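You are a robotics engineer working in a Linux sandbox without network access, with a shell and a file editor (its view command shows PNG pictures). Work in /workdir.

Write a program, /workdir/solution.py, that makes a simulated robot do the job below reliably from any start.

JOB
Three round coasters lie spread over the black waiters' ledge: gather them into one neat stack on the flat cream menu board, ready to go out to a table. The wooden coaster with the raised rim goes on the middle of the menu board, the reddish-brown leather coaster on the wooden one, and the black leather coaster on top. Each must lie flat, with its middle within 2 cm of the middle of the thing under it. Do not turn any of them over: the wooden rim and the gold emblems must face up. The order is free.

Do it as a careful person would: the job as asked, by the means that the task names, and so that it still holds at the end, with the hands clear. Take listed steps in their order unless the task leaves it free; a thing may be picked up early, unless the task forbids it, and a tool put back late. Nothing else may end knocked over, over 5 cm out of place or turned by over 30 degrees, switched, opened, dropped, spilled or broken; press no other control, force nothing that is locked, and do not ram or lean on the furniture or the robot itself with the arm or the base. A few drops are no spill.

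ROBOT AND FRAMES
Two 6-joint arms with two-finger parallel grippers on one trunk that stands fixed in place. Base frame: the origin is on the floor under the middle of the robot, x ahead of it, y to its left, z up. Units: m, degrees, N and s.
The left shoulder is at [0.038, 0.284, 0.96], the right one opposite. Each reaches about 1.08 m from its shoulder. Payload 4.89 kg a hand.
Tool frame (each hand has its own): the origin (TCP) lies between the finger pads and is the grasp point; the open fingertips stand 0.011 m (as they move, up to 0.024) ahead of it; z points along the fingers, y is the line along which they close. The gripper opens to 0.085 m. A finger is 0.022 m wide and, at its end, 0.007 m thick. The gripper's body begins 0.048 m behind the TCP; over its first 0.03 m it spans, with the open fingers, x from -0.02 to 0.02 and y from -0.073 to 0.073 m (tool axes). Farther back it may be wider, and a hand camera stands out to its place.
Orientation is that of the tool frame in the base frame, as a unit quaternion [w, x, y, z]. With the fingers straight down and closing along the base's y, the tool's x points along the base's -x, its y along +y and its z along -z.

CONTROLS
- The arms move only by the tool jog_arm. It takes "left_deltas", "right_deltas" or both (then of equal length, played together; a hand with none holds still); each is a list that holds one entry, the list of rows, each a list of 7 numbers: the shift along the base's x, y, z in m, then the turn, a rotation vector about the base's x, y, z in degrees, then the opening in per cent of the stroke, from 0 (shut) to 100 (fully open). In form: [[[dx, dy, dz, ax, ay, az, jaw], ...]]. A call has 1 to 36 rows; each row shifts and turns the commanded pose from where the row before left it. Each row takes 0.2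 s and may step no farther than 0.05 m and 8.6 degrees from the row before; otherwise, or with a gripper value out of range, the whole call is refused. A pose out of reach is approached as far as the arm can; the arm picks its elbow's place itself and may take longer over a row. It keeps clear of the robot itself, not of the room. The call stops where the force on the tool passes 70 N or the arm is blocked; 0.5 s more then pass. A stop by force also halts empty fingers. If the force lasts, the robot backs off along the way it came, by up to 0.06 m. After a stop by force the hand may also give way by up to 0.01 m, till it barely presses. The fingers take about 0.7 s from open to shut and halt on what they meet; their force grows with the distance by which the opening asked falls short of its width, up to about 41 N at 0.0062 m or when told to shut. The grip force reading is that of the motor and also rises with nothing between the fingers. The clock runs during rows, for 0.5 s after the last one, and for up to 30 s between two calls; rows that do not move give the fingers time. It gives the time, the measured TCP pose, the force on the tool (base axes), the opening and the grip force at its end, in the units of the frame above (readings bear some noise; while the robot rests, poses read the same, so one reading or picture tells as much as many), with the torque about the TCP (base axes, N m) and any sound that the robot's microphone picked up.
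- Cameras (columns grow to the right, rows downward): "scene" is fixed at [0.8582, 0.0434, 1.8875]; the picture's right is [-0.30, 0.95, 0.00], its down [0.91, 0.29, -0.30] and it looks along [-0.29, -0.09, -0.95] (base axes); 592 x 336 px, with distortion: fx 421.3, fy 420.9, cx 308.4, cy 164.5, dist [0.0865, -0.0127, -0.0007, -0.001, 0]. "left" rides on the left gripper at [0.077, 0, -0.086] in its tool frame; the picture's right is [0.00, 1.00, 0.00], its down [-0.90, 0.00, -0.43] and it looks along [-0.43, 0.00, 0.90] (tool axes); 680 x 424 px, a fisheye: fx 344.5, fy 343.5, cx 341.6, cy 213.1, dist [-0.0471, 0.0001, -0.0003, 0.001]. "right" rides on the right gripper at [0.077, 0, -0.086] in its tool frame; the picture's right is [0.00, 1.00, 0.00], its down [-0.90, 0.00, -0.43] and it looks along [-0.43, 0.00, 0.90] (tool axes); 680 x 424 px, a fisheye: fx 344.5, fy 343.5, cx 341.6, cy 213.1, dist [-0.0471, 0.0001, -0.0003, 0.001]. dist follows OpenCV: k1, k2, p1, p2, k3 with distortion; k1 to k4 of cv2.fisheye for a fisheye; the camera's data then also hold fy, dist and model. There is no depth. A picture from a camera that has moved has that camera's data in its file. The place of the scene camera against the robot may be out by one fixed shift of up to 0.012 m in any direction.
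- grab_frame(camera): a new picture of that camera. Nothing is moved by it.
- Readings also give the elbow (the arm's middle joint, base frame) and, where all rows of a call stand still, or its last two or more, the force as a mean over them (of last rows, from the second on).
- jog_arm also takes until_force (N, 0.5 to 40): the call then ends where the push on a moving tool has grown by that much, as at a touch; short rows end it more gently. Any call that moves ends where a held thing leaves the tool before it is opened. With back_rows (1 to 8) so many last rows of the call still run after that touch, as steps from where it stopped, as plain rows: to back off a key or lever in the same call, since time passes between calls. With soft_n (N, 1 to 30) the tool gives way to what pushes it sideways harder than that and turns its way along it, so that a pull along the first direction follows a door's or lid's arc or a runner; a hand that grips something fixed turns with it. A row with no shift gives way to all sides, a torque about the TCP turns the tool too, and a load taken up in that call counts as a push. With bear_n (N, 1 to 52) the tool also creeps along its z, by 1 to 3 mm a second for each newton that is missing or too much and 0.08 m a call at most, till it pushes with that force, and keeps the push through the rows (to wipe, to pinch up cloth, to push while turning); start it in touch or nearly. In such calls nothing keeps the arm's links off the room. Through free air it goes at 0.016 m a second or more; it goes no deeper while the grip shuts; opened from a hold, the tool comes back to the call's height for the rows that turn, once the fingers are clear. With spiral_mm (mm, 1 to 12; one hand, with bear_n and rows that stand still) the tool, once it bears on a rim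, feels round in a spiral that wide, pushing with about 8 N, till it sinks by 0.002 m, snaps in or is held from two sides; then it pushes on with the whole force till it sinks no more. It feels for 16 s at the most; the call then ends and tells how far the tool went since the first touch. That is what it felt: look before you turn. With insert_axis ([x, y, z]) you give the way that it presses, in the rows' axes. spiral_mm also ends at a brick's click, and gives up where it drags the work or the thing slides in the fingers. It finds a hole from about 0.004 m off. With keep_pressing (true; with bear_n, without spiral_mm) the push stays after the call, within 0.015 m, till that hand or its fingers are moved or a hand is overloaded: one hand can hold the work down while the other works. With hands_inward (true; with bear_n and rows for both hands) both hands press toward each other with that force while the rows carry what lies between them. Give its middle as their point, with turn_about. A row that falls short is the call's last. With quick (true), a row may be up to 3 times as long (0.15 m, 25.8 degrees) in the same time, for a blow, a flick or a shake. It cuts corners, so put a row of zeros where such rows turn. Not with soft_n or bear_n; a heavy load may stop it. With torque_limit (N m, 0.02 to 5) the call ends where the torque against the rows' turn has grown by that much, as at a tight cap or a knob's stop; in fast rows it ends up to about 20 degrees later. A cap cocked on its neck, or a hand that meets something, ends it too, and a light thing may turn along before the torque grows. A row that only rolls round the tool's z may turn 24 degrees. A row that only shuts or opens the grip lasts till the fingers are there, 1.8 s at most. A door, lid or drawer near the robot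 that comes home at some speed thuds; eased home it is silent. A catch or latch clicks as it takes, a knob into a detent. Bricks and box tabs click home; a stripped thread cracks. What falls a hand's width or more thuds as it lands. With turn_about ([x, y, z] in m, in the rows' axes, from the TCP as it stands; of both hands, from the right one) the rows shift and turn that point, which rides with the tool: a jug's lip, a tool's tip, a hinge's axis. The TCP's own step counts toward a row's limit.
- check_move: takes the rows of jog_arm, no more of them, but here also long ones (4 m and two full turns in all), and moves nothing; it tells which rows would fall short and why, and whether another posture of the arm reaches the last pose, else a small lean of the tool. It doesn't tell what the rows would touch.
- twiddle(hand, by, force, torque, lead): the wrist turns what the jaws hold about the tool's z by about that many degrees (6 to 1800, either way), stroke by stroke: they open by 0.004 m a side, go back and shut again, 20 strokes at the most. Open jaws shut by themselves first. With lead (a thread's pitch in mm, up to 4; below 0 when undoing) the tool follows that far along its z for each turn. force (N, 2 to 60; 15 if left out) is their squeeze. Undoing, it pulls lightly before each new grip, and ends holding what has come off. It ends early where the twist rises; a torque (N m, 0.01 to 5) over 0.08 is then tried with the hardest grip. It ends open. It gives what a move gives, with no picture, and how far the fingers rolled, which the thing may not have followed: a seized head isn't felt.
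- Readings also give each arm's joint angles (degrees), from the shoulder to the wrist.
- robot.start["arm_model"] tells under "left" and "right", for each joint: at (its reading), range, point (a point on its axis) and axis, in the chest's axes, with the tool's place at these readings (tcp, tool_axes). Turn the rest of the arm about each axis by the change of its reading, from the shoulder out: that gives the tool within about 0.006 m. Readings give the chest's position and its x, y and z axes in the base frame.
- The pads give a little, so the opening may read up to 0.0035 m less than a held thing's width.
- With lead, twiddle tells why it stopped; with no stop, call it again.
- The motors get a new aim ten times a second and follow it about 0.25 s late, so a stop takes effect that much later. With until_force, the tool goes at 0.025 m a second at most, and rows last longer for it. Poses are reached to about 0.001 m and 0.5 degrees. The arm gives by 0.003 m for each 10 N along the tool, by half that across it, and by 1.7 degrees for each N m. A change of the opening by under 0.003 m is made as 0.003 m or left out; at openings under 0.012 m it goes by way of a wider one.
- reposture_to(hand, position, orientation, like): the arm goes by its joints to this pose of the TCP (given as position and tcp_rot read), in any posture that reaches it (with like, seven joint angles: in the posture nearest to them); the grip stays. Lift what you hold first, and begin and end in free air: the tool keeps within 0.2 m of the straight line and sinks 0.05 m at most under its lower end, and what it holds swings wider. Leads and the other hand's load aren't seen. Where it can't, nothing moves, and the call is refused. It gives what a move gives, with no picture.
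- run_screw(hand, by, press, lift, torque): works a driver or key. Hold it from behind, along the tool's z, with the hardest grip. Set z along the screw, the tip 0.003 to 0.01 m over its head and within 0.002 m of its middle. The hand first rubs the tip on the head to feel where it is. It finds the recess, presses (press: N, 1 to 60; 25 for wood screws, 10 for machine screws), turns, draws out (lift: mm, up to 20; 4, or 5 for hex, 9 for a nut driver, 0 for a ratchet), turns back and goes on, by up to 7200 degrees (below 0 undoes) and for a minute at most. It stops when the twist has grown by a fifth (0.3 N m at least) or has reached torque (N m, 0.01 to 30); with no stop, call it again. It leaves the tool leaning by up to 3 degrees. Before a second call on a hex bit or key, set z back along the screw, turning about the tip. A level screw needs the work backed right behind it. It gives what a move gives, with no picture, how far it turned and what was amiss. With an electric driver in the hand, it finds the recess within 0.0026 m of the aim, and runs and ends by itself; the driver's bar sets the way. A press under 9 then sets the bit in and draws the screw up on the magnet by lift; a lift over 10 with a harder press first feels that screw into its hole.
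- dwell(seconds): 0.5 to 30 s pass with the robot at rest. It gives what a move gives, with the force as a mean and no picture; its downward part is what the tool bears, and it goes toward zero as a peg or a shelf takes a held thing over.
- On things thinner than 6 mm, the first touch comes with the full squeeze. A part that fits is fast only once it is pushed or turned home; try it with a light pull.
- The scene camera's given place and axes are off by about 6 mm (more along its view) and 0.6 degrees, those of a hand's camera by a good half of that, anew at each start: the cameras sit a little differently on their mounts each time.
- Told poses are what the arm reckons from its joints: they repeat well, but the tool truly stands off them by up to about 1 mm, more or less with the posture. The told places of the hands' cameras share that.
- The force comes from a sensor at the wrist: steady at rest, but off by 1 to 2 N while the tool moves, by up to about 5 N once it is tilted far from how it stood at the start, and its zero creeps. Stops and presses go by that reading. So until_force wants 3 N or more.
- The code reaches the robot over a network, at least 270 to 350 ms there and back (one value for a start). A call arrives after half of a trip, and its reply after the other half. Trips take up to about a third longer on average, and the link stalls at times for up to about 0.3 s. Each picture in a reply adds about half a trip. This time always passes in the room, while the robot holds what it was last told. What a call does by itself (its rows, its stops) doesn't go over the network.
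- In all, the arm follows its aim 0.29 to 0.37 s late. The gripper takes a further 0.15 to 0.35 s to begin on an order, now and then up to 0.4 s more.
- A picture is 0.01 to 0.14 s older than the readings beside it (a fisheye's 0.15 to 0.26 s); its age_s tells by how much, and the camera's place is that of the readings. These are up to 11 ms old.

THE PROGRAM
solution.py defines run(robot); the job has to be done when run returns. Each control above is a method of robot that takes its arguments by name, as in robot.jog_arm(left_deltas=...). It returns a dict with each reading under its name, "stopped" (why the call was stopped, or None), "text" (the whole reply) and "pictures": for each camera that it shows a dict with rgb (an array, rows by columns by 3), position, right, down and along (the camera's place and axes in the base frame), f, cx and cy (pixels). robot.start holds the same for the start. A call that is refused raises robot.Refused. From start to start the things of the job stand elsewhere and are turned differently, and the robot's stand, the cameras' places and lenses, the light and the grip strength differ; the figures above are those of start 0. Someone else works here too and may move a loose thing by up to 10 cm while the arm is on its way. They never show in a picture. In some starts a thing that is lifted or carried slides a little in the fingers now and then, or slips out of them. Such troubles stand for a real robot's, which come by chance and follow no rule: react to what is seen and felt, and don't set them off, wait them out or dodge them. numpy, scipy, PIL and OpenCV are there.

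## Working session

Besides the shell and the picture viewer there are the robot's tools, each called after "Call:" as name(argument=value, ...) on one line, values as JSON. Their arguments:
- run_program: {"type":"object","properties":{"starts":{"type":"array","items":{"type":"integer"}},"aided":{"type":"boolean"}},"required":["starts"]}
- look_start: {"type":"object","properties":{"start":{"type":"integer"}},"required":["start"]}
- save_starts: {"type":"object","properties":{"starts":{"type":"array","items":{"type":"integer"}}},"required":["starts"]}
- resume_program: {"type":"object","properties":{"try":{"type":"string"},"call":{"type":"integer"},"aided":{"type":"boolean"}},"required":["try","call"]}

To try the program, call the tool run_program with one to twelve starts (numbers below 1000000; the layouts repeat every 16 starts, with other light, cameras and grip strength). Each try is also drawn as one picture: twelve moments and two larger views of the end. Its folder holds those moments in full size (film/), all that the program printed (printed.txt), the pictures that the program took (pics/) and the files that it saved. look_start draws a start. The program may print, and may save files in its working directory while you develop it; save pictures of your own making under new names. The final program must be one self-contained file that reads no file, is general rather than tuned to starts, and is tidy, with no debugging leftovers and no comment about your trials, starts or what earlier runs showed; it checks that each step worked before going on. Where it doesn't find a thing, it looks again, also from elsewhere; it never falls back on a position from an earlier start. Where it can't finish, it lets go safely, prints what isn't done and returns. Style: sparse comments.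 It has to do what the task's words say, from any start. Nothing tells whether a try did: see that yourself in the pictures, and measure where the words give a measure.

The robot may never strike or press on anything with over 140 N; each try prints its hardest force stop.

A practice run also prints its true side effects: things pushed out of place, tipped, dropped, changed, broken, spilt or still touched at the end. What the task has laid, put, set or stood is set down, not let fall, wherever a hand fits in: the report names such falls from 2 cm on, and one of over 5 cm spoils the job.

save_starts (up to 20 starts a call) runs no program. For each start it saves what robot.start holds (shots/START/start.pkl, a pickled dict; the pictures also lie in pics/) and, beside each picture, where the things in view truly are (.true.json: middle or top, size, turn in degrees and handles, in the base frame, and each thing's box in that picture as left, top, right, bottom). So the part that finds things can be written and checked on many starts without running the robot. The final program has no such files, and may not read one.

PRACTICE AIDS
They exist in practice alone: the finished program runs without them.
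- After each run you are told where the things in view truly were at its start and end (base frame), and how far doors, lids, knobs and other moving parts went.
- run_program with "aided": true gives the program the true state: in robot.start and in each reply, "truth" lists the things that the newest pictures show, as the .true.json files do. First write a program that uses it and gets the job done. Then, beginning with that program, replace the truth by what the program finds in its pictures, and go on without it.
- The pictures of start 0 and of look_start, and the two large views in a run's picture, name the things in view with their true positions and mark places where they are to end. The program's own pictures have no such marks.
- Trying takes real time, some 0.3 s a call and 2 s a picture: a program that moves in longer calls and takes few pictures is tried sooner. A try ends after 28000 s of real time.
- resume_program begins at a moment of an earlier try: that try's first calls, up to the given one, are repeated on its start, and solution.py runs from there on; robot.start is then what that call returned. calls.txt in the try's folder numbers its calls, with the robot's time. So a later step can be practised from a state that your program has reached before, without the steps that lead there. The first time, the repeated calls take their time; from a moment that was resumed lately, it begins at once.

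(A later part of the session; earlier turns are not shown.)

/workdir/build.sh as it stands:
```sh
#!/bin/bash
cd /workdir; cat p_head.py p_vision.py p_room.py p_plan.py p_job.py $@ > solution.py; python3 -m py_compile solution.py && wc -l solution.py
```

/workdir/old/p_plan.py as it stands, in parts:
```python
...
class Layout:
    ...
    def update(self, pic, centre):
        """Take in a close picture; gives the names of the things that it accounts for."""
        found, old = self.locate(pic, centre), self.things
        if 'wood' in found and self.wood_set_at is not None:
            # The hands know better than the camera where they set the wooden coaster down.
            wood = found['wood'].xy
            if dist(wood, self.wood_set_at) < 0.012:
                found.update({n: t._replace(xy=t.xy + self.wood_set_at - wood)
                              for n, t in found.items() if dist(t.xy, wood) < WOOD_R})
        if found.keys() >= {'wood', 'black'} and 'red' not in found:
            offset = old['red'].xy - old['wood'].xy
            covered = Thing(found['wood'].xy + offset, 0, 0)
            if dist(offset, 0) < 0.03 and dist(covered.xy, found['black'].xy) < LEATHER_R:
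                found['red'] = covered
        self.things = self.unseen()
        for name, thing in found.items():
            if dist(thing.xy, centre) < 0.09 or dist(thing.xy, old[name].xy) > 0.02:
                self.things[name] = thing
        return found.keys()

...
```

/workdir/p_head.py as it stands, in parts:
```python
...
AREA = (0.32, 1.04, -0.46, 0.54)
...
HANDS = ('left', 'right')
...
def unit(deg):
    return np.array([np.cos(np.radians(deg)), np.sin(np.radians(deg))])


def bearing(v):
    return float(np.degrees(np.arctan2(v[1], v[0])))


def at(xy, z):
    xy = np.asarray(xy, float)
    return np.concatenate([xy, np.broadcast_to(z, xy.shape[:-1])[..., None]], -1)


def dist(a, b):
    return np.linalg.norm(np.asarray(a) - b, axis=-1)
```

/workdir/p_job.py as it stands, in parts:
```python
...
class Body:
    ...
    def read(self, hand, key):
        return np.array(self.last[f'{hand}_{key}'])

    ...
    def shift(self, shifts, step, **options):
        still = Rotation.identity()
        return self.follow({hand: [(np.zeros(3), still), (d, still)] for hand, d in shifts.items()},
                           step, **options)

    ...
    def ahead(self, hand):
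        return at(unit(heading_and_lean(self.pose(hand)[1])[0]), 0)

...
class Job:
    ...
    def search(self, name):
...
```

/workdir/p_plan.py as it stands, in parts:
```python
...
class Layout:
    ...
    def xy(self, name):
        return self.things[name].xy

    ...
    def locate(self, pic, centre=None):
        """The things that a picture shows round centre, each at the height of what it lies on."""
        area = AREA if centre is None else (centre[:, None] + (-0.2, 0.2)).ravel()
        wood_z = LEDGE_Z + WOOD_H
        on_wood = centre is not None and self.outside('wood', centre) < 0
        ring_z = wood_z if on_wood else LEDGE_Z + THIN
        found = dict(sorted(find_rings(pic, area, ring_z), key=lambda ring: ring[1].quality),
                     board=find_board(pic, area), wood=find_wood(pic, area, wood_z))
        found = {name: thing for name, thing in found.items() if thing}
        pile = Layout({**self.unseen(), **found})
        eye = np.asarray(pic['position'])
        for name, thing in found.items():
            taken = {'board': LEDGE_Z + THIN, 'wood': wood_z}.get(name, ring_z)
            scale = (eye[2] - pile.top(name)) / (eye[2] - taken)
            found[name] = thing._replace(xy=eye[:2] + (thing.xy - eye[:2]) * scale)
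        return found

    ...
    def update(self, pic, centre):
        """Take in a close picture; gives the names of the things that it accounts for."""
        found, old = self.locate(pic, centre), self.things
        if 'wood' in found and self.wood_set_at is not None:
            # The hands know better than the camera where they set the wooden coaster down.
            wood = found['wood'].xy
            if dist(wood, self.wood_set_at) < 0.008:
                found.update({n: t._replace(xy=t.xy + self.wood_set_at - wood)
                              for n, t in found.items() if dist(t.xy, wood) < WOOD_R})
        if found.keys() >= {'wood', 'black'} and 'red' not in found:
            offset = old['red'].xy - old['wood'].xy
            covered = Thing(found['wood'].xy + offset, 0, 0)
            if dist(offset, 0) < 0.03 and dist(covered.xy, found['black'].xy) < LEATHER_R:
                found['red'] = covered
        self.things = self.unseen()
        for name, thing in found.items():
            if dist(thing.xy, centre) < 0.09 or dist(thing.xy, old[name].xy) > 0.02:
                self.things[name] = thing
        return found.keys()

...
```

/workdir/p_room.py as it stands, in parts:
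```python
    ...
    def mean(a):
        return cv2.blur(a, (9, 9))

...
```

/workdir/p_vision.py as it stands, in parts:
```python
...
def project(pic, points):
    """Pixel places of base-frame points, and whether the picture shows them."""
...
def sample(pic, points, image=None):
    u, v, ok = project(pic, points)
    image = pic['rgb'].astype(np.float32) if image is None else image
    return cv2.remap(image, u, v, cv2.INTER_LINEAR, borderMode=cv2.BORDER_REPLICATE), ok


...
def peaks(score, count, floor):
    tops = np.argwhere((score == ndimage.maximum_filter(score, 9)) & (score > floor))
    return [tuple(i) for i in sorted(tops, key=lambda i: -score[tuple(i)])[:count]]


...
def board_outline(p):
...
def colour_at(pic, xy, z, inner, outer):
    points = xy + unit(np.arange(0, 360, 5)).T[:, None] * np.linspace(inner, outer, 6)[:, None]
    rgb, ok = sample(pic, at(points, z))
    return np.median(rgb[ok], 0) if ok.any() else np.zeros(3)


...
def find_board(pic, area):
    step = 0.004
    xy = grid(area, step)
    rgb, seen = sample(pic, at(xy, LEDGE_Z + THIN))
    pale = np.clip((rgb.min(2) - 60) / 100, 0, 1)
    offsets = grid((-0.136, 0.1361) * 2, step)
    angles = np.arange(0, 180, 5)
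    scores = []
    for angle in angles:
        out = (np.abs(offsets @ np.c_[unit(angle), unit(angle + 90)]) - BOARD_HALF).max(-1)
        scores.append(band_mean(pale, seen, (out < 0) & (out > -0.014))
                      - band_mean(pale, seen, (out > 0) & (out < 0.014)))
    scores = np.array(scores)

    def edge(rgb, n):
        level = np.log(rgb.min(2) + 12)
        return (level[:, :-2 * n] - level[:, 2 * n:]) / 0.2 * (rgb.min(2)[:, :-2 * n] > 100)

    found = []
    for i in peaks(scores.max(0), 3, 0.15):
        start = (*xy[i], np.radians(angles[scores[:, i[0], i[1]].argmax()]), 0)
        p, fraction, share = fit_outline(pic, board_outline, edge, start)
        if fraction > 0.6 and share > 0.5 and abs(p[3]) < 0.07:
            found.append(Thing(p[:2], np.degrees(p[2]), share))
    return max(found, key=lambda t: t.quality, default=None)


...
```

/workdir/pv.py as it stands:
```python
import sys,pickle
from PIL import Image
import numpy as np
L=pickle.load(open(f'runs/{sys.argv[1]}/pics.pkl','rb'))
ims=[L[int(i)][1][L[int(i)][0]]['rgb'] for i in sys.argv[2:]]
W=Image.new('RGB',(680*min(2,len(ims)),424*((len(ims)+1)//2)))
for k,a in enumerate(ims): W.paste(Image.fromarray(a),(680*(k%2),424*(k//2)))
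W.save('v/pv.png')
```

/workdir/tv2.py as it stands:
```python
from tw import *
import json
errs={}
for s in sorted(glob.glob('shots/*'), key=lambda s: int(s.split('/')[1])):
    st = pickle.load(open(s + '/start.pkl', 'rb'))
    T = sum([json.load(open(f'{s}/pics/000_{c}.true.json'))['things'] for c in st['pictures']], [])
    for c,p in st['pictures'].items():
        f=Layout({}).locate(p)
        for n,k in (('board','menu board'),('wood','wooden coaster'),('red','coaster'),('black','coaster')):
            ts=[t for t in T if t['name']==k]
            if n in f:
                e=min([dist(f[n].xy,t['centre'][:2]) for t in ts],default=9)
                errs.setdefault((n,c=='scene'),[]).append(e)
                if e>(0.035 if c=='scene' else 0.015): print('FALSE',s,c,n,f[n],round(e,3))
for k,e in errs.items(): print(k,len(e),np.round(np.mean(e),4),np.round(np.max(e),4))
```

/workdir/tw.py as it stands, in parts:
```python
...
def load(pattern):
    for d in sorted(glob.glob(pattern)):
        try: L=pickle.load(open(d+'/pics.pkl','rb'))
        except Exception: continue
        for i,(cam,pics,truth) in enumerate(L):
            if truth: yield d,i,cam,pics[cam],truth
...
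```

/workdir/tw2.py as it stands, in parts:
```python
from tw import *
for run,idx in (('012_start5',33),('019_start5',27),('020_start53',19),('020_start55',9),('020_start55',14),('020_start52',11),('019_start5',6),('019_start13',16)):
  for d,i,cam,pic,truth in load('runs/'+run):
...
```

```bash
cd /workdir && python3 pv.py 021_start56 6 && cat > tb.py <<'EOF'
from tw import *
src=open('p_vision.py').read()
src=src.replace("        if fraction > 0.6 and share > 0.5 and abs(p[3]) < 0.07:","        LOG.append((p,fraction,share,scores.max(0)[i],colour_at(pic,p[:2],0.954,0.065,0.08)))\n        if fraction > 0.6 and share > 0.5 and abs(p[3]) < 0.07:")
LOG=[]; exec(src)
T=[];F=[]
for d,i,cam,pic,truth in load('runs/02[01]_*'):
    if cam=='scene' or ('020_start52' in d and i>14): continue
    b=[t for t in truth if t['name']=='menu board']
    LOG.clear(); find_board(pic,(0.3,1.15,-0.55,0.6))
    for p,fr,sh,sc,col in LOG:
        if b and dist(p[:2],b[0]['centre'][:2])<0.015:
            if sh>0.45: T.append((fr,sh,p[3],sc))
        elif sh>0.35 and abs(p[3])<0.1: F.append((d[5:],i,p.round(3),round(fr,2),round(sh,2),round(float(sc),2)))
print(len(T)); print(np.percentile(T,[0,2,5,25,50,95,100],axis=0).round(3))
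for f in F: print(*f)
EOF
python3 tb.py
```

```text
188
[[ 0.621  0.452 -0.043  0.29 ]
 [ 0.664  0.468 -0.041  0.389]
 [ 0.689  0.484 -0.035  0.406]
 [ 0.752  0.573 -0.012  0.454]
 [ 0.984  0.734  0.003  0.676]
 [ 1.     1.     0.034  0.877]
 [ 1.     1.     0.07   0.929]]
020_start48 0 [ 0.624 -0.133  0.691  0.023] 0.91 0.4 0.52
020_start48 1 [ 0.624 -0.133  0.692  0.021] 0.94 0.39 0.56
020_start48 1 [ 1.143 -0.474  2.357 -0.022] 0.51 0.51 0.42
020_start48 2 [ 0.624 -0.133  0.692  0.024] 0.96 0.36 0.47
020_start48 2 [ 1.118 -0.437  2.36  -0.009] 0.37 0.37 0.41
020_start48 5 [ 0.598 -0.019  2.266  0.008] 0.76 0.55 0.63
020_start48 7 [ 0.62  -0.132  0.693  0.041] 0.71 0.37 0.63
020_start48 21 [ 0.754 -0.195  2.358  0.021] 0.66 0.46 0.45
020_start49 0 [0.764 0.043 2.945 0.015] 0.8 0.59 0.62
020_start49 0 [0.739 0.048 2.946 0.015] 0.74 0.49 0.58
020_start49 1 [0.764 0.043 2.946 0.013] 0.82 0.56 0.64
020_start49 2 [0.764 0.043 2.946 0.011] 0.84 0.53 0.64
020_start49 2 [0.719 0.052 2.948 0.012] 0.8 0.4 0.58
020_start49 3 [0.85  0.076 1.38  0.003] 0.49 0.43 0.36
020_start49 5 [0.83  0.031 2.946 0.022] 0.76 0.6 0.59
020_start49 5 [0.851 0.027 2.947 0.022] 0.73 0.52 0.58
020_start49 6 [0.86  0.026 2.947 0.027] 0.77 0.44 0.68
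020_start49 7 [0.712 0.055 2.948 0.015] 0.49 0.4 0.48
020_start49 8 [ 0.85   0.077  1.374 -0.002] 0.92 0.35 0.58
020_start50 0 [ 0.644 -0.026  2.724  0.013] 0.66 0.4 0.52
020_start50 1 [ 0.644 -0.026  2.726  0.012] 0.7 0.37 0.55
020_start50 2 [ 0.644 -0.025  2.724  0.013] 0.77 0.35 0.61
020_start50 2 [0.612 0.347 0.772 0.001] 0.87 0.37 0.48
020_start50 5 [ 0.644 -0.025  2.724  0.012] 0.61 0.41 0.43
020_start50 6 [ 1.026 -0.422  2.361  0.012] 0.77 0.41 0.6
020_start50 8 [ 0.6   -0.107  2.721  0.028] 0.68 0.36 0.57
020_start50 9 [ 0.646 -0.158  1.155  0.018] 0.7 0.36 0.63
020_start50 9 [ 0.654 -0.14   1.154  0.023] 0.73 0.37 0.62
020_start51 0 [ 0.673 -0.073  0.896  0.014] 0.96 0.37 0.66
020_start51 0 [ 1.111e+00 -3.690e-01  2.344e+00  2.000e-03] 0.37 0.37 0.4
020_start51 1 [ 1.107 -0.354  2.345 -0.008] 0.35 0.35 0.41
020_start51 2 [ 1.115 -0.349  2.346  0.017] 0.36 0.36 0.42
020_start51 3 [0.731 0.008 0.91  0.017] 0.51 0.44 0.4
020_start51 3 [6.020e-01 4.300e-02 2.475e+00 2.000e-03] 0.64 0.52 0.38
020_start51 5 [0.625 0.033 2.469 0.003] 0.76 0.54 0.59
020_start51 6 [ 1.036 -0.33   2.347  0.044] 0.83 0.48 0.6
020_start51 9 [ 0.665 -0.07   0.892  0.063] 0.74 0.4 0.56
020_start51 15 [ 0.65  -0.034  2.345  0.017] 0.64 0.36 0.55
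020_start52 2 [ 1.112 -0.341  2.362  0.096] 0.4 0.4 0.44
020_start52 3 [ 1.11  -0.332  2.362  0.097] 0.41 0.41 0.44
020_start52 3 [ 1.08  -0.229  3.045  0.057] 0.37 0.37 0.38
020_start52 6 [ 0.894  0.012  2.253 -0.009] 0.57 0.42 0.42
020_start52 7 [ 1.116 -0.198  0.355 -0.005] 0.47 0.36 0.53
020_start52 10 [ 0.893  0.013  2.255 -0.013] 0.6 0.42 0.45
020_start52 11 [ 0.833  0.083  2.252 -0.037] 0.75 0.45 0.54
020_start52 14 [ 0.893  0.012  2.251 -0.011] 0.65 0.44 0.46
020_start53 0 [ 0.666 -0.031  0.783  0.034] 0.73 0.39 0.47
020_start53 3 [ 0.667  0.11   0.789 -0.008] 0.45 0.44 0.36
020_start53 3 [0.738 0.044 0.789 0.019] 0.48 0.4 0.33
020_start53 20 [1.095 0.13  2.532 0.092] 0.37 0.35 0.39
020_start54 0 [ 1.105 -0.311  2.358 -0.08 ] 0.36 0.36 0.38
020_start54 3 [0.786 0.075 1.31  0.03 ] 0.47 0.41 0.36
020_start54 5 [0.671 0.048 2.876 0.022] 0.68 0.54 0.53
020_start55 0 [ 1.114 -0.447  2.351 -0.077] 0.39 0.39 0.37
020_start55 1 [ 0.587  0.41   0.769 -0.008] 0.9 0.38 0.5
020_start55 1 [ 0.612  0.434  0.766 -0.004] 0.82 0.4 0.45
020_start55 2 [ 0.576  0.399  0.771 -0.011] 0.81 0.39 0.54
020_start55 2 [ 0.6    0.423  0.77  -0.007] 0.86 0.45 0.49
020_start55 6 [0.783 0.09  1.894 0.097] 1.0 0.72 0.59
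020_start55 11 [0.779 0.087 1.895 0.068] 1.0 0.49 0.72
020_start55 11 [ 0.755  0.017  0.333 -0.008] 0.73 0.36 0.63
021_start52 0 [ 0.805  0.006  0.68  -0.01 ] 0.81 0.62 0.66
021_start52 0 [ 1.115 -0.364  2.359 -0.02 ] 0.37 0.37 0.4
021_start52 5 [ 0.893  0.012  2.251 -0.014] 0.59 0.44 0.41
021_start52 6 [ 0.834  0.083  2.247 -0.037] 0.73 0.43 0.52
021_start52 9 [ 0.831  0.009  0.683 -0.042] 0.85 0.54 0.64
021_start52 15 [ 0.639 -0.021  2.358 -0.   ] 0.53 0.39 0.53
021_start56 0 [ 0.651 -0.033  0.136 -0.003] 0.88 0.4 0.6
021_start56 0 [0.635 0.064 0.133 0.025] 0.76 0.4 0.6
021_start56 1 [0.635 0.064 0.136 0.024] 0.86 0.4 0.66
021_start56 1 [ 1.131 -0.436  2.353  0.014] 0.35 0.35 0.52
021_start56 2 [0.635 0.064 0.135 0.024] 0.88 0.37 0.63
021_start56 3 [0.742 0.078 0.137 0.04 ] 0.5 0.42 0.46
021_start56 3 [ 0.7   -0.012  1.707  0.008] 0.66 0.58 0.42
021_start56 6 [ 1.008 -0.394  2.354 -0.034] 0.75 0.43 0.55
021_start56 7 [ 0.748 -0.022  0.136 -0.008] 0.67 0.43 0.49
021_start56 9 [ 9.890e-01 -3.960e-01  2.347e+00 -1.000e-03] 0.48 0.48 0.42
021_start56 13 [ 0.748 -0.022  0.136 -0.011] 0.69 0.44 0.47
021_start56 15 [ 0.7    0.007  1.707 -0.043] 0.91 0.56 0.55
021_start56 15 [ 0.757 -0.032  0.139 -0.018] 0.49 0.35 0.48
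021_start57 0 [0.684 0.051 1.033 0.013] 0.79 0.47 0.68
021_start57 1 [0.684 0.052 1.033 0.012] 0.8 0.41 0.68
021_start57 1 [0.681 0.145 2.604 0.015] 0.61 0.41 0.47
021_start57 2 [0.684 0.052 1.033 0.013] 0.76 0.36 0.66
021_start57 2 [0.681 0.146 2.605 0.012] 0.64 0.4 0.51
021_start57 3 [0.773 0.097 2.605 0.015] 0.51 0.41 0.37
021_start57 3 [0.724 0.011 2.599 0.037] 0.41 0.37 0.29
021_start57 5 [0.681 0.146 2.61  0.012] 0.79 0.45 0.55
021_start57 5 [0.629 0.063 2.605 0.03 ] 0.74 0.41 0.53
021_start57 6 [ 1.04  -0.359  2.363  0.017] 0.76 0.41 0.53
021_start57 7 [0.68  0.147 2.611 0.019] 0.62 0.43 0.46
021_start58 0 [ 1.152 -0.412  2.358  0.025] 0.49 0.49 0.45
021_start58 1 [ 1.153 -0.403  2.355 -0.   ] 0.51 0.51 0.47
021_start58 2 [ 1.128 -0.367  2.356 -0.006] 0.41 0.41 0.49
021_start58 3 [ 0.696  0.05   1.325 -0.002] 0.45 0.4 0.34
021_start58 5 [0.607 0.018 2.898 0.016] 0.79 0.58 0.61
021_start58 5 [ 1.099 -0.368  2.354  0.044] 0.92 0.36 0.6
021_start58 6 [ 1.005 -0.307  2.355  0.011] 0.76 0.44 0.59
021_start58 6 [ 1.116 -0.419  2.358 -0.004] 0.45 0.35 0.59
021_start58 7 [0.586 0.023 2.899 0.018] 0.71 0.52 0.54
021_start58 7 [0.545 0.033 2.902 0.02 ] 0.74 0.44 0.48
021_start59 0 [ 1.149 -0.474  2.353 -0.009] 0.51 0.51 0.42
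021_start59 1 [ 1.15  -0.462  2.354 -0.011] 0.5 0.5 0.46
021_start59 2 [ 1.147 -0.443  2.354  0.05 ] 0.51 0.51 0.49
021_start59 3 [ 0.668 -0.023  0.786  0.052] 0.47 0.39 0.36
021_start59 3 [0.524 0.043 2.356 0.003] 0.6 0.45 0.35
021_start59 5 [ 0.591 -0.101  0.779  0.05 ] 0.77 0.39 0.63
021_start59 6 [ 1.003 -0.358  2.353  0.041] 0.81 0.49 0.56
021_start59 6 [ 1.045 -0.408  2.352 -0.036] 0.49 0.35 0.48
021_start59 7 [ 0.59  -0.101  0.777  0.049] 0.68 0.4 0.54
021_start60 0 [ 0.674 -0.029  0.284  0.01 ] 0.81 0.53 0.69
021_start60 1 [ 0.674 -0.03   0.285  0.007] 0.82 0.5 0.66
021_start60 1 [ 1.134 -0.469  2.357 -0.056] 0.49 0.49 0.49
021_start60 2 [ 0.674 -0.029  0.283  0.006] 0.82 0.48 0.62
021_start60 2 [ 1.134 -0.454  2.358 -0.035] 0.5 0.5 0.5
021_start60 3 [ 0.678 -0.091  1.851  0.051] 0.5 0.42 0.37
021_start60 3 [0.648 0.013 1.851 0.048] 0.44 0.42 0.3
021_start60 5 [ 0.63  -0.041  0.279  0.026] 0.71 0.46 0.53
021_start60 5 [0.643 0.017 1.854 0.034] 0.64 0.38 0.49
021_start60 6 [ 0.739  0.034  1.844 -0.014] 0.7 0.39 0.57
021_start60 7 [ 0.76  -0.005  0.281  0.017] 0.78 0.43 0.63
021_start60 9 [ 0.744  0.024  1.849 -0.01 ] 0.83 0.43 0.53
021_start61 1 [ 1.109 -0.346  2.357  0.096] 0.36 0.36 0.4
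021_start61 2 [ 1.115 -0.339  2.357  0.095] 0.35 0.35 0.43
021_start61 3 [0.713 0.044 1.385 0.015] 0.5 0.44 0.34
021_start61 3 [ 0.597 -0.04   1.383  0.024] 0.47 0.41 0.33
021_start61 5 [0.628 0.011 2.956 0.007] 0.8 0.44 0.69
021_start61 6 [ 1.05  -0.363  2.355  0.014] 0.65 0.41 0.53
021_start61 6 [ 1.015 -0.328  2.354  0.006] 0.54 0.4 0.41
021_start61 7 [0.582 0.02  2.957 0.005] 0.82 0.49 0.66
021_start61 7 [0.56  0.024 2.957 0.005] 0.75 0.4 0.63
021_start61 9 [ 0.719  0.04   1.387 -0.003] 0.67 0.35 0.58
021_start61 21 [ 0.775 -0.151  2.352  0.037] 0.74 0.4 0.44
021_start62 0 [ 1.11  -0.308  2.36  -0.019] 0.4 0.4 0.46
021_start62 3 [ 0.774 -0.016  0.839  0.011] 0.51 0.43 0.4
021_start62 3 [ 0.632  0.04   2.413 -0.026] 0.58 0.44 0.36
021_start62 5 [ 0.698 -0.089  0.85   0.061] 0.68 0.4 0.51
021_start62 6 [ 1.106 -0.361  2.356 -0.02 ] 0.75 0.42 0.55
021_start62 7 [0.637 0.037 2.421 0.026] 0.66 0.48 0.48
021_start62 8 [ 0.775 -0.018  0.842 -0.001] 0.55 0.37 0.45
021_start63 0 [ 1.113 -0.366  2.352 -0.009] 0.35 0.35 0.42
021_start63 0 [0.74  0.055 2.441 0.046] 0.42 0.4 0.38
021_start63 1 [ 1.113 -0.355  2.355 -0.011] 0.35 0.35 0.48
021_start63 3 [ 0.683 -0.02   2.443  0.02 ] 0.54 0.45 0.32
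021_start63 5 [ 1.088 -0.343  2.354  0.012] 0.81 0.44 0.65
021_start63 6 [0.606 0.047 2.445 0.01 ] 0.89 0.4 0.62
021_start63 13 [ 0.658 -0.043  2.35   0.012] 0.59 0.39 0.54
```

View /workdir/v/pv.png

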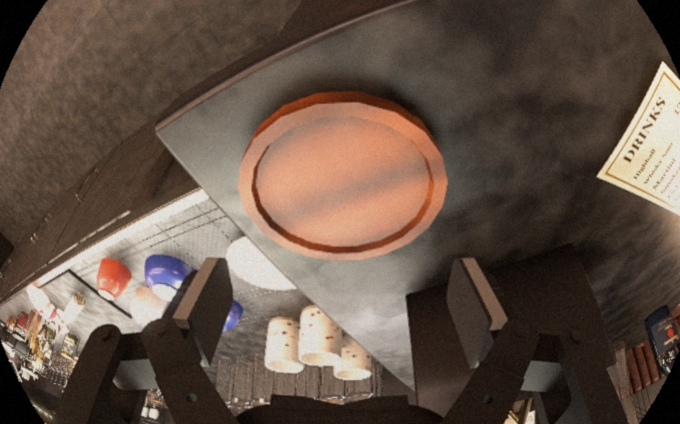

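```bash
cd /workdir && cat > tb.py <<'EOF'
from tw import *
src=open('p_vision.py').read()
src=src.replace("        if fraction > 0.6 and share > 0.5 and abs(p[3]) < 0.07:","        LOG.append((p,fraction,share))\n        if fraction > 0.6 and share > 0.5 and abs(p[3]) < 0.07:")
LOG=[]; exec(src)
T=[];F=[]
for d,i,cam,pic,truth in load('runs/02[01]_*'):
    if ('020_start52' in d and i>14): continue
    b=[t for t in truth if t['name']=='menu board']
    LOG.clear(); find_board(pic,(0.3,1.15,-0.55,0.6))
    for p,fr,sh in LOG:
        if not (fr>0.55 and sh>0.42 and abs(p[3])<0.08): continue
        pts,nrm,_=board_outline(p)
        (ins,ok1),(out,ok2)=(sample(pic,(pts+s*at(nrm,0))[:,None]) for s in (-0.003,0.008))
        ins,out=ins[ok1].min(1),out[ok2].min(1)
        spill=(out>0.8*np.percentile(ins,75)).mean()
        e=dist(p[:2],b[0]['centre'][:2]) if b else 9
        da=abs((np.degrees(p[2])-b[0]['turn']+90)%180-90) if b and 'turn' in b[0] else 0
        row=(d[5:],i,cam,round(e,3),round(fr,2),round(sh,2),round(spill,2),round(ok2.mean(),2))
        (T if e<(0.03 if cam=='scene' else 0.018) else F).append(row)
print(len(T),len(F)); print(np.percentile([t[6] for t in T],[50,90,95,98,100]))
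for t in T:
    if t[6]>0.06: print('T',*t)
for f in F:
    if f[6]<0.14: print('F',*f)
EOF
python3 tb.py
```

```text
259 192
[0.   0.02 0.04 0.09 0.16]
T 020_start52 4 left 0.007 0.92 0.92 0.09 1.0
T 020_start52 8 left 0.006 0.85 0.85 0.1 1.0
T 020_start52 12 left 0.007 0.85 0.85 0.09 1.0
T 021_start52 3 left 0.006 0.91 0.91 0.09 1.0
T 021_start52 9 right 0.016 0.85 0.54 0.16 0.65
T 021_start52 25 left 0.008 0.7 0.57 0.11 0.81
T 021_start56 4 scene 0.001 0.68 0.68 0.09 1.0
T 021_start56 12 scene 0.001 0.67 0.67 0.09 1.0
T 021_start57 25 left 0.003 0.97 0.55 0.07 0.61
T 021_start58 4 scene 0.02 0.73 0.73 0.08 1.0
F 020_start49 0 right 0.03 0.8 0.59 0.12 0.73
F 020_start49 6 right 0.067 0.77 0.44 0.0 0.56
F 020_start49 10 scene 0.601 0.83 0.83 0.09 1.0
F 020_start49 11 scene 0.418 0.6 0.6 0.09 1.0
F 020_start50 10 scene 0.26 0.81 0.81 0.12 1.0
F 020_start50 11 scene 0.485 0.78 0.78 0.13 1.0
F 020_start50 20 scene 0.342 0.83 0.83 0.13 1.0
F 020_start50 31 scene 0.345 0.83 0.83 0.13 1.0
F 020_start51 4 scene 0.059 0.57 0.57 0.05 1.0
F 020_start51 6 right 0.494 0.83 0.48 0.09 0.6
F 020_start51 10 scene 0.281 0.8 0.8 0.1 1.0
F 020_start51 20 scene 0.405 0.79 0.79 0.1 1.0
F 020_start51 28 scene 0.57 0.77 0.71 0.11 0.93
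F 020_start51 29 scene 0.432 0.77 0.77 0.09 1.0
F 020_start53 8 scene 0.494 0.81 0.81 0.1 1.0
F 020_start53 9 scene 0.444 0.79 0.79 0.1 1.0
F 020_start53 15 scene 0.19 0.78 0.78 0.12 1.0
F 020_start53 16 scene 0.518 0.84 0.65 0.05 0.78
F 020_start53 16 scene 0.43 0.73 0.73 0.1 1.0
F 020_start53 24 scene 0.213 0.77 0.77 0.13 1.0
F 020_start53 25 scene 0.551 0.86 0.57 0.06 0.67
F 020_start53 25 scene 0.427 0.69 0.69 0.1 1.0
F 020_start53 25 scene 0.516 0.67 0.55 0.0 0.81
F 020_start54 8 scene 0.267 0.79 0.79 0.11 1.0
F 020_start54 9 scene 0.517 0.76 0.76 0.11 1.0
F 020_start54 9 scene 0.506 0.66 0.48 0.0 0.73
F 020_start54 15 scene 0.499 0.91 0.69 0.0 0.77
F 020_start54 16 scene 0.384 0.81 0.81 0.11 1.0
F 020_start54 16 scene 0.488 0.61 0.45 0.0 0.74
F 020_start54 25 scene 0.374 0.81 0.81 0.11 1.0
F 020_start54 25 scene 0.488 0.67 0.5 0.0 0.74
F 020_start55 2 right 0.396 0.86 0.45 0.11 0.52
F 020_start55 25 scene 0.433 0.74 0.74 0.11 1.0
F 020_start55 34 scene 0.434 0.72 0.72 0.12 1.0
F 021_start52 10 scene 0.621 0.83 0.83 0.1 1.0
F 021_start52 11 scene 0.472 0.83 0.83 0.1 1.0
F 021_start52 19 scene 0.508 0.81 0.81 0.1 1.0
F 021_start52 20 scene 0.394 0.81 0.81 0.1 1.0
F 021_start52 28 scene 0.467 0.82 0.82 0.1 1.0
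F 021_start52 29 scene 0.395 0.82 0.82 0.09 1.0
F 021_start56 15 right 0.021 0.91 0.56 0.0 0.62
F 021_start56 17 scene 0.57 0.75 0.75 0.13 1.0
F 021_start56 25 scene 0.39 0.81 0.81 0.1 1.0
F 021_start56 34 scene 0.25 0.81 0.81 0.1 1.0
F 021_start57 28 scene 0.131 0.56 0.56 0.1 1.0
F 021_start58 11 scene 0.513 0.78 0.78 0.1 1.0
F 021_start58 19 scene 0.34 0.8 0.8 0.1 1.0
F 021_start58 20 scene 0.505 0.73 0.73 0.09 1.0
F 021_start58 28 scene 0.26 0.78 0.78 0.1 1.0
F 021_start58 29 scene 0.496 0.71 0.71 0.1 1.0
F 021_start59 6 right 0.521 0.81 0.49 0.05 0.61
F 021_start59 11 scene 0.51 0.76 0.76 0.09 1.0
F 021_start59 28 scene 0.283 0.79 0.79 0.1 1.0
F 021_start60 0 right 0.038 0.81 0.53 0.13 0.66
F 021_start60 1 right 0.037 0.82 0.5 0.13 0.62
F 021_start60 10 scene 0.302 0.78 0.78 0.1 1.0
F 021_start60 11 scene 0.527 0.73 0.73 0.12 1.0
F 021_start60 18 scene 0.432 0.78 0.78 0.1 1.0
F 021_start60 26 scene 0.643 0.79 0.55 0.1 0.69
F 021_start60 27 scene 0.435 0.79 0.79 0.1 1.0
F 021_start61 11 scene 0.508 0.56 0.56 0.11 1.0
F 021_start61 18 scene 0.383 0.76 0.76 0.12 1.0
F 021_start61 26 scene 0.502 0.66 0.66 0.13 1.0
F 021_start61 27 scene 0.365 0.74 0.74 0.13 1.0
F 021_start62 10 scene 0.341 0.68 0.68 0.12 1.0
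F 021_start62 10 scene 0.191 0.77 0.77 0.13 1.0
F 021_start62 11 scene 0.412 0.72 0.72 0.1 1.0
F 021_start62 17 scene 0.401 0.77 0.77 0.1 1.0
F 021_start62 18 scene 0.28 0.81 0.81 0.1 1.0
F 021_start62 27 scene 0.303 0.8 0.8 0.1 1.0
F 021_start63 8 scene 0.512 0.75 0.75 0.08 1.0
F 021_start63 9 scene 0.47 0.79 0.79 0.09 1.0
F 021_start63 27 scene 0.479 0.6 0.6 0.1 1.0
```

```bash
cd /workdir && cat > tb.py <<'EOF'
from tw import *
src=open('p_vision.py').read()
src=src.replace("        if fraction > 0.6 and share > 0.5 and abs(p[3]) < 0.07:","        LOG.append((p,fraction,share))\n        if fraction > 0.6 and share > 0.5 and abs(p[3]) < 0.07:")
LOG=[]; exec(src)
rows=[]
offs=np.arange(-0.02,0.0101,0.001)
for d,i,cam,pic,truth in load('runs/02[01]_*'):
    if ('020_start52' in d and i>14): continue
    b=[t for t in truth if t['name']=='menu board']
    LOG.clear(); find_board(pic,(0.3,1.15,-0.55,0.6))
    for p,fr,sh in LOG:
        if not (fr>0.55 and sh>0.42 and abs(p[3])<0.08): continue
        pts,nrm,_=board_outline(p)
        prof,ok=sample(pic,pts[:,None]+offs[:,None]*at(nrm,0)[:,None])
        e=dist(p[:2],b[0]['centre'][:2]) if b else 9
        rows.append(dict(run=d[5:],i=i,cam=cam,e=e,fr=fr,sh=sh,prof=prof,ok=ok.all(1),p=p))
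pickle.dump(rows,open('v/board.pkl','wb'))
EOF
python3 tb.py; cat > tb2.py <<'EOF'
import pickle,numpy as np
np.set_printoptions(linewidth=250)
R=pickle.load(open('v/board.pkl','rb'))
for sc in (0,1):
  for true in (1,0):
    S=[r for r in R if (r['cam']=='scene')==sc and (r['e']<0.025)==true and (true or r['e']>0.12)]
    print(sc,true,len(S))
    for r in S[::max(1,len(S)//5)]:
        print(np.median(r['prof'][r['ok']].min(2),0).round().astype(int))
EOF
python3 tb2.py
```

```text
0 1 199
[250 250 249 250 252 253 254 253 251 247 239 224 207 200 214 230 242 248 241 199 136  88  65  62  63  65  64  63  62  62  61]
[225 225 225 225 225 225 226 227 227 227 227 226 196 145 120 179 218 230 228 220 172  90  55  57  58  59  60  60  60  61  61]
[129 130 131 134 135 138 141 170 172 172 169 164 145 140 146 172 198 216 208 171 131  85  68  62  70  75  83  83  90  94  97]
[167 167 169 171 170 171 171 172 170 168 166 164 152 138 139 158 170 159 159 134  89  58  37  33  35  37  38  40  41  41  42]
[202 201 201 201 202 202 203 204 204 202 198 187 162 149 154 183 200 201 199 174 133  78  41  34  34  35  36  37  38  38  38]
[180 183 182 185 202 235 246 248 250 250 246 230 192 156 160 194 234 248 249 237 178  94  71  72  74  76  76  76  75  75  75]
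0 0 7
[137 136 136 135 134 135 134 134 133 133 133 132 132 131 130 129 126 121 115  97  80  61  48  42  42  43  45  46  46  46  46]
[203 217 232 234 230 231 233 235 232 236 250 254 254 254 255 254 254 254 243 186 111  90  67  66  68  65  62  65 115 160 114]
[147 146 145 145 144 143 142 142 140 140 144 145 149 152 155 152 150 147 142 132 115 100  90  83  79  78  80  80  81  81  80]
[156 161 180 185 184 183 183 185 187 191 199 209 213 214 214 214 214 211 193 152 107  82  63  57  57  55  54  59  81 115 126]
[175 196 206 206 207 207 206 205 207 208 227 241 246 247 247 248 247 246 231 176 116  90  70  65  66  65  62  65 101 136 118]
[179 185 196 201 200 197 200 200 199 203 213 234 244 245 245 246 246 246 227 178 118  86  66  61  60  58  63  99 133 119  86]
[222 221 220 219 218 218 228 242 251 253 253 253 253 254 254 253 251 246 222 173 122  88  67  58  60  73  94 105  96  80  63]
1 1 60
[136 137 136 140 153 159 164 165 168 168 168 159 140 128 139 160 192 206 180 141 116 102  55  42  45  49  50  51  51  52  52]
[ 86  82  79  85  82  91 109 114 123 135 135 120 104 119 137 156 175 174 158 124  84  51  30  22  23  25  26  28  29  29  29]
[195 196 197 198 200 201 200 199 195 185 174 163 159 160 171 181 190 183 162 132 100  73  56  45  43  43  46  48  49  49  50]
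[219 218 218 218 217 217 217 216 212 208 201 196 195 197 200 201 199 185 161 136 107  80  59  47  41  38  38  39  41  42  43]
[166 166 162 161 160 168 178 182 182 186 185 171 146 119 116 137 171 192 196 168 121  67  33  19  22  29  32  34  35  36  35]
1 0 147
[169 168 167 168 169 168 167 166 164 162 162 161 160 159 158 158 158 159 153 135 108  77  47  28  21  22  25  26  27  29  29]
[219 219 218 218 215 214 217 219 218 217 219 219 219 219 218 217 222 217 203 181 142 104  67  51  45  43  43  43  44  45  46]
[190 191 189 188 187 187 185 184 183 181 179 178 177 176 173 171 167 157 139 114  84  60  43  33  28  27  28  28  30  32  32]
[201 201 201 201 201 201 201 201 202 202 201 200 200 199 197 192 187 176 162 147 132 123 113 106 101  98  98  98  98  98  98]
[150 150 149 149 148 149 149 149 149 150 149 149 148 149 149 150 149 148 142 129 112  77  51  32  30  30  31  28  31  34  36]
[201 201 201 202 202 201 201 201 201 201 201 200 201 201 202 201 197 186 178 160 136  98  65  42  36  32  34  34  35  35  35]
```

```bash
cd /workdir && cat > tb2.py <<'EOF'
import pickle,numpy as np
np.set_printoptions(linewidth=250)
R=pickle.load(open('v/board.pkl','rb'))
offs=np.arange(-0.02,0.0101,0.001)
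for r in R:
    L=r['prof'][r['ok']].min(2)
    a=L[:,8:11].max(1); line=L[:,12:16].min(1); b=L[:,16:19].max(1)
    pale=np.minimum(a,b)>100
    dip=(np.minimum(a,b)-line)/np.minimum(a,b).clip(1)
    r['dip']=np.median(dip[pale]) if pale.any() else 0
    r['n']=((dip>0.03)&pale).sum()/len(r['ok'])
    r['spill']=(L[:,28]>0.8*np.percentile(L[:,17],75)).mean()
for sc in (0,1):
  for true in (1,0):
    S=[r for r in R if (r['cam']=='scene')==sc and (r['e']<0.03)==true and (true or r['e']>0.12)]
    print(sc,true,len(S),np.percentile([r['dip'] for r in S],[0,5,25,50,95,100]).round(3),np.percentile([r['n'] for r in S],[0,5,25,50,95,100]).round(2))
for r in R:
    if 0.025<r['e']<=0.12 and r['fr']>0.6 and r['sh']>0.5: print(r['run'],r['i'],r['cam'],*[round(float(r[k]),3) for k in ('e','fr','sh','dip','n','spill')])
EOF
python3 tb2.py
```

```text
0 1 200 [-0.03   0.06   0.251  0.328  0.54   0.693] [0.01 0.31 0.44 0.59 0.94 0.98]
0 0 7 [-0.072 -0.067 -0.051 -0.031 -0.004 -0.004] [0.   0.   0.02 0.03 0.06 0.06]
1 1 61 [-0.017  0.002  0.121  0.164  0.39   0.402] [0.1  0.33 0.49 0.61 0.81 0.94]
1 0 147 [-0.042 -0.027 -0.014 -0.007  0.006  0.008] [0.   0.   0.   0.01 0.08 0.13]
020_start48 5 right 0.056 0.764 0.548 0.347 0.468 0.23
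020_start49 0 right 0.03 0.802 0.589 0.238 0.508 0.122
020_start49 1 right 0.03 0.824 0.565 0.258 0.484 0.145
020_start49 2 right 0.03 0.835 0.532 0.267 0.452 0.141
020_start49 5 right 0.037 0.763 0.597 0.164 0.516 0.198
020_start49 5 right 0.058 0.73 0.524 0.161 0.46 0.218
020_start51 3 left 0.078 0.637 0.524 0.476 0.411 0.186
020_start51 5 right 0.054 0.761 0.54 0.524 0.492 0.218
020_start54 5 right 0.058 0.677 0.54 0.227 0.468 0.192
021_start52 0 right 0.032 0.811 0.621 0.321 0.556 0.151
021_start56 3 left 0.039 0.661 0.581 0.397 0.548 0.189
021_start58 5 right 0.038 0.791 0.581 0.456 0.54 0.211
021_start58 7 right 0.06 0.714 0.524 0.451 0.484 0.211
021_start60 0 right 0.038 0.815 0.532 0.29 0.492 0.136
```

```bash
cd /workdir && python3 - <<'EOF'
s=open('p_vision.py').read()
s=s.replace('''    found = []
    for i in peaks(scores.max(0), 3, 0.15):''','''    def bordered(p):
        """Share of the outline that has the printed border just inside it."""
        points, normals, _ = board_outline(p)
        rgb, ok = sample(pic, points[:, None] - np.linspace(0.002, 0.012, 11)[:, None] * at(normals, 0)[:, None])
        level = rgb.min(2)
        beside = np.minimum(level[:, :3].max(1), level[:, 8:].max(1))
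        return np.mean(ok.all(1) & (beside > 100) & (level[:, 3:7].min(1) < 0.97 * beside))

    found = []
    for i in peaks(scores.max(0), 4, 0.15):''')
s=s.replace("if fraction > 0.6 and share > 0.5 and abs(p[3]) < 0.07:","if fraction > 0.6 and share > 0.5 and abs(p[3]) < 0.07 and bordered(p) > 0.2:")
open('p_vision.py','w').write(s)
s=open('p_plan.py').read()
s=s.replace("""        found = {name: thing for name, thing in found.items() if thing}
""","""        found = {name: thing for name, thing in found.items()
                 if thing and (centre is None or dist(thing.xy, self.xy(name)) < 0.16)}
""")
s=s.replace("if dist(wood, self.wood_set_at) < 0.008:","if dist(wood, self.wood_set_at) < 0.012:")
open('p_plan.py','w').write(s)
EOF
cat > tb3.py <<'EOF'
from tw import *
n=0;E=[]
for d,i,cam,pic,truth in load('runs/02[01]_*'):
    if ('020_start52' in d and i>14): continue
    b=[t for t in truth if t['name']=='menu board']
    f=find_board(pic,AREA)
    if f:
        e=dist(f.xy,b[0]['centre'][:2]) if b else 9
        if e>(0.03 if cam=='scene' else 0.012): print('F',d[5:],i,cam,round(e,3),f.quality)
        else: E.append(e)
    elif b and cam!='scene' and project(pic,board_outline((*b[0]['centre'][:2],0,0))[0])[2].mean()>0.9: print('miss',d[5:],i,cam)
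print(len(E))
EOF
python3 tb3.py; python3 tv2.py
```

```text
miss 020_start50 18 right
miss 020_start55 1 right
miss 020_start55 2 right
F 020_start55 9 right 0.013 0.7983870967741935
F 021_start52 9 right 0.016 0.5403225806451613
miss 021_start52 30 left
F 021_start56 9 right 0.013 0.9193548387096774
F 021_start56 15 right 0.021 0.5564516129032258
miss 021_start63 14 left
220
FALSE shots/7 right wood Thing(xy=array([ 0.81489164, -0.24780473]), angle=0, quality=np.float64(0.7868450925735653)) 0.015
('board', True) 16 0.0123 0.0255
('wood', True) 16 0.0126 0.0259
('red', True) 16 0.0131 0.0249
('black', True) 16 0.0133 0.0251
('board', False) 14 0.0047 0.0088
('wood', False) 16 0.007 0.0155
('red', False) 24 0.0045 0.01
('black', False) 18 0.0047 0.0097
```

```bash
cd /workdir && sed -i 's/or dist(thing.xy, old\[name\].xy) > 0.02:/or dist(thing.xy, old[name].xy) > 0.03:/' p_plan.py && cat > p_fault.py <<'EOF'


import os, re
_START = int(re.search(r'start(\d+)', os.getcwd()).group(1)) if 'start' in os.getcwd() else -1
_FAULTS = FAULTS_HERE
_carry = Job.carry
def carry(self, name, step, goal, onto):
    f = _FAULTS.get(_START)
    if f and f[0] == name and onto:
        _FAULTS.pop(_START)
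        d = self.layout.xy(name) - goal
        off = f[1] * unit(bearing(d) + f[2])
        _OUT.write(f'   FAULT {f} {off}\n'); print('fault', f)
        if len(f) > 3:
            real = Job.let_go
            def drop(s):
                Job.let_go = real; s.holding = False; real(s)
            Job.let_go = drop
        r = _carry(self, name, step, goal + off, None)
        if len(f) > 3:
            b = self.body; b.shift({h: -0.008 * b.ahead(h) for h in HANDS}, 0.008)
        return r
    return _carry(self, name, step, goal, onto)
Job.carry = carry
EOF
cat > fb.sh <<'EOF'
#!/bin/bash
cd /workdir; sed "s/FAULTS_HERE/$1/" p_fault.py > v/fault.py; ./build.sh p_debug.py v/fault.py
EOF
chmod +x fb.sh; ./fb.sh "{64:('wood',0.03,0),65:('red',0.025,0),66:('black',0.025,90),67:('red',0.075,0,1),68:('red',0.05,0,1),69:('black',0.07,0,1),70:('wood',0.07,0,1),71:('red',0.115,0,1)}"
```

```text
1113 solution.py
```

Call:
run_program(starts=[64,65,66,67,68,69,70,71], aided=true)

```text
start 64: the program ran to its end; ended at 429 s after 181 calls; force stops 0; side effects: none; picture: runs/022_start64/film.png
truly, at the start (base frame, m): wooden coaster middle [0.795, -0.23, 0.958], turned -62.0 degrees; menu board middle [0.634, -0.062, 0.952], turned -140.0 degrees; coaster middle [0.585, 0.166, 0.952], turned 50.0 degrees; coaster middle [0.709, 0.247, 0.952], turned -63.0 degrees; sake bottle middle [0.919, 0.495, 1.062], turned -45.0 degrees
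truly, at the end (base frame, m): wooden coaster middle [0.634, -0.062, 0.962], turned -62.0 degrees; menu board middle [0.634, -0.062, 0.952], turned -140.0 degrees; coaster middle [0.632, -0.062, 0.973], turned 49.0 degrees; coaster middle [0.631, -0.062, 0.977], turned -64.0 degrees
fault ('wood', 0.03, 0)
reddish-brown coaster: the ledge beside it is not felt where it should be; looking again
Done: the wooden coaster on the menu board.
Done: the reddish-brown coaster on the wooden coaster.
Done: the black coaster on the reddish-brown coaster.

start 65: the program ran to its end; ended at 384 s after 162 calls; force stops 0; side effects: none; picture: runs/022_start65/film.png
truly, at the start (base frame, m): wooden coaster middle [0.886, -0.213, 0.958], turned 5.0 degrees; menu board middle [0.794, 0.039, 0.952], turned -101.0 degrees; coaster middle [0.556, 0.115, 0.952], turned 81.0 degrees; coaster middle [0.648, 0.19, 0.952], turned 37.0 degrees
truly, at the end (base frame, m): wooden coaster middle [0.797, 0.035, 0.962], turned -16.0 degrees; menu board middle [0.794, 0.039, 0.952], turned -101.0 degrees; coaster middle [0.798, 0.036, 0.973], turned 60.0 degrees; coaster middle [0.8, 0.038, 0.977], turned 36.0 degrees
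fault ('red', 0.025, 0)
Done: the wooden coaster on the menu board.
Done: the reddish-brown coaster on the wooden coaster.
Done: the black coaster on the reddish-brown coaster.

start 66: the program ran to its end; ended at 438 s after 189 calls; force stops 0; side effects: none; picture: runs/022_start66/film.png
truly, at the start (base frame, m): wooden coaster middle [0.83, -0.263, 0.958], turned -4.0 degrees; menu board middle [0.67, -0.086, 0.952], turned -24.0 degrees; coaster middle [0.738, 0.109, 0.952], turned -160.0 degrees; coaster middle [0.467, 0.073, 0.952], turned -81.0 degrees
truly, at the end (base frame, m): wooden coaster middle [0.668, -0.087, 0.962], turned -7.0 degrees; menu board middle [0.67, -0.086, 0.952], turned -24.0 degrees; coaster middle [0.667, -0.087, 0.973], turned -162.0 degrees; coaster middle [0.667, -0.086, 0.977], turned -86.0 degrees
fault ('black', 0.025, 90)
Done: the wooden coaster on the menu board.
Done: the reddish-brown coaster on the wooden coaster.
Done: the black coaster on the reddish-brown coaster.

start 67: the program ran to its end; ended at 330 s after 142 calls; force stops 0; side effects: none; picture: runs/022_start67/film.png
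truly, at the start (base frame, m): wooden coaster middle [0.846, -0.158, 0.958], turned -36.0 degrees; menu board middle [0.665, -0.004, 0.952], turned -128.0 degrees; coaster middle [0.472, 0.132, 0.952], turned 73.0 degrees; coaster middle [0.686, 0.239, 0.952], turned 34.0 degrees
truly, at the end (base frame, m): wooden coaster middle [0.665, -0.002, 0.962], turned -40.0 degrees; menu board middle [0.665, -0.004, 0.952], turned -128.0 degrees; coaster middle [0.602, 0.055, 0.965], turned 68.0 degrees; coaster middle [0.686, 0.239, 0.952], turned 34.0 degrees
wooden coaster: it slipped from between the hands; looking again
fault ('red', 0.075, 0, 1)
Giving up: the reddish-brown coaster is nowhere to be seen.
Done: the wooden coaster on the menu board.
NOT done: the reddish-brown coaster on the wooden coaster.
NOT done: the black coaster on the reddish-brown coaster.

start 68: the program ran to its end; ended at 483 s after 214 calls; force stops 0; side effects: none; picture: runs/022_start68/film.png
truly, at the start (base frame, m): wooden coaster middle [0.913, -0.22, 0.958], turned -19.0 degrees; menu board middle [0.83, 0.025, 0.952], turned -51.0 degrees; coaster middle [0.547, 0.093, 0.952], turned -143.0 degrees; coaster middle [0.78, 0.18, 0.952], turned -65.0 degrees
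truly, at the end (base frame, m): wooden coaster middle [0.83, 0.028, 0.962], turned -54.0 degrees; menu board middle [0.83, 0.025, 0.952], turned -51.0 degrees; coaster middle [0.829, 0.029, 0.973], turned -136.0 degrees; coaster middle [0.828, 0.031, 0.977], turned -55.0 degrees
wooden coaster: its top is not felt where it should be; looking again
fault ('red', 0.05, 0, 1)
Done: the wooden coaster on the menu board.
Done: the reddish-brown coaster on the wooden coaster.
Done: the black coaster on the reddish-brown coaster.

start 69: the program ran to its end; ended at 272 s after 119 calls; force stops 0; side effects: none; picture: runs/022_start69/film.png
truly, at the start (base frame, m): wooden coaster middle [0.811, -0.121, 0.958], turned -106.0 degrees; menu board middle [0.668, 0.039, 0.952], turned 45.0 degrees; coaster middle [0.747, 0.177, 0.952], turned -26.0 degrees; coaster middle [0.78, 0.322, 0.952], turned -128.0 degrees
truly, at the end (base frame, m): wooden coaster middle [0.666, 0.039, 0.962], turned -103.0 degrees; menu board middle [0.668, 0.039, 0.952], turned 45.0 degrees; coaster middle [0.665, 0.04, 0.973], turned -27.0 degrees; coaster middle [0.682, 0.12, 0.966], turned -130.0 degrees
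fault ('black', 0.07, 0, 1)
Giving up: the black coaster cannot be made out from close by.
Done: the wooden coaster on the menu board.
Done: the reddish-brown coaster on the wooden coaster.
NOT done: the black coaster on the reddish-brown coaster.

start 70: the program ran to its end; ended at 298 s after 130 calls; force stops 0; side effects: none; picture: runs/022_start70/film.png
truly, at the start (base frame, m): wooden coaster middle [0.848, -0.149, 0.958], turned -17.0 degrees; menu board middle [0.727, 0.034, 0.952], turned 75.0 degrees; coaster middle [0.558, 0.132, 0.952], turned -171.0 degrees; coaster middle [0.8, 0.195, 0.952], turned -44.0 degrees
truly, at the end (base frame, m): wooden coaster middle [0.726, 0.031, 0.962], turned -16.0 degrees; menu board middle [0.727, 0.034, 0.952], turned 75.0 degrees; coaster middle [0.726, 0.032, 0.973], turned -171.0 degrees; coaster middle [0.725, 0.033, 0.977], turned -43.0 degrees
fault ('wood', 0.07, 0, 1)
Done: the wooden coaster on the menu board.
Done: the reddish-brown coaster on the wooden coaster.
Done: the black coaster on the reddish-brown coaster.

start 71: the program ran to its end; ended at 404 s after 177 calls; force stops 0; side effects: none; picture: runs/022_start71/film.png
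truly, at the start (base frame, m): wooden coaster middle [0.801, -0.241, 0.958], turned 112.0 degrees; menu board middle [0.782, 0.071, 0.952], turned -161.0 degrees; coaster middle [0.494, 0.156, 0.952], turned -46.0 degrees; coaster middle [0.713, 0.305, 0.952], turned -41.0 degrees
truly, at the end (base frame, m): wooden coaster middle [0.779, 0.072, 0.962], turned 85.0 degrees; menu board middle [0.782, 0.071, 0.952], turned -161.0 degrees; coaster middle [0.78, 0.071, 0.973], turned -78.0 degrees; coaster middle [0.78, 0.07, 0.977], turned -42.0 degrees
fault ('red', 0.115, 0, 1)
Done: the wooden coaster on the menu board.
Done: the reddish-brown coaster on the wooden coaster.
Done: the black coaster on the reddish-brown coaster.
```

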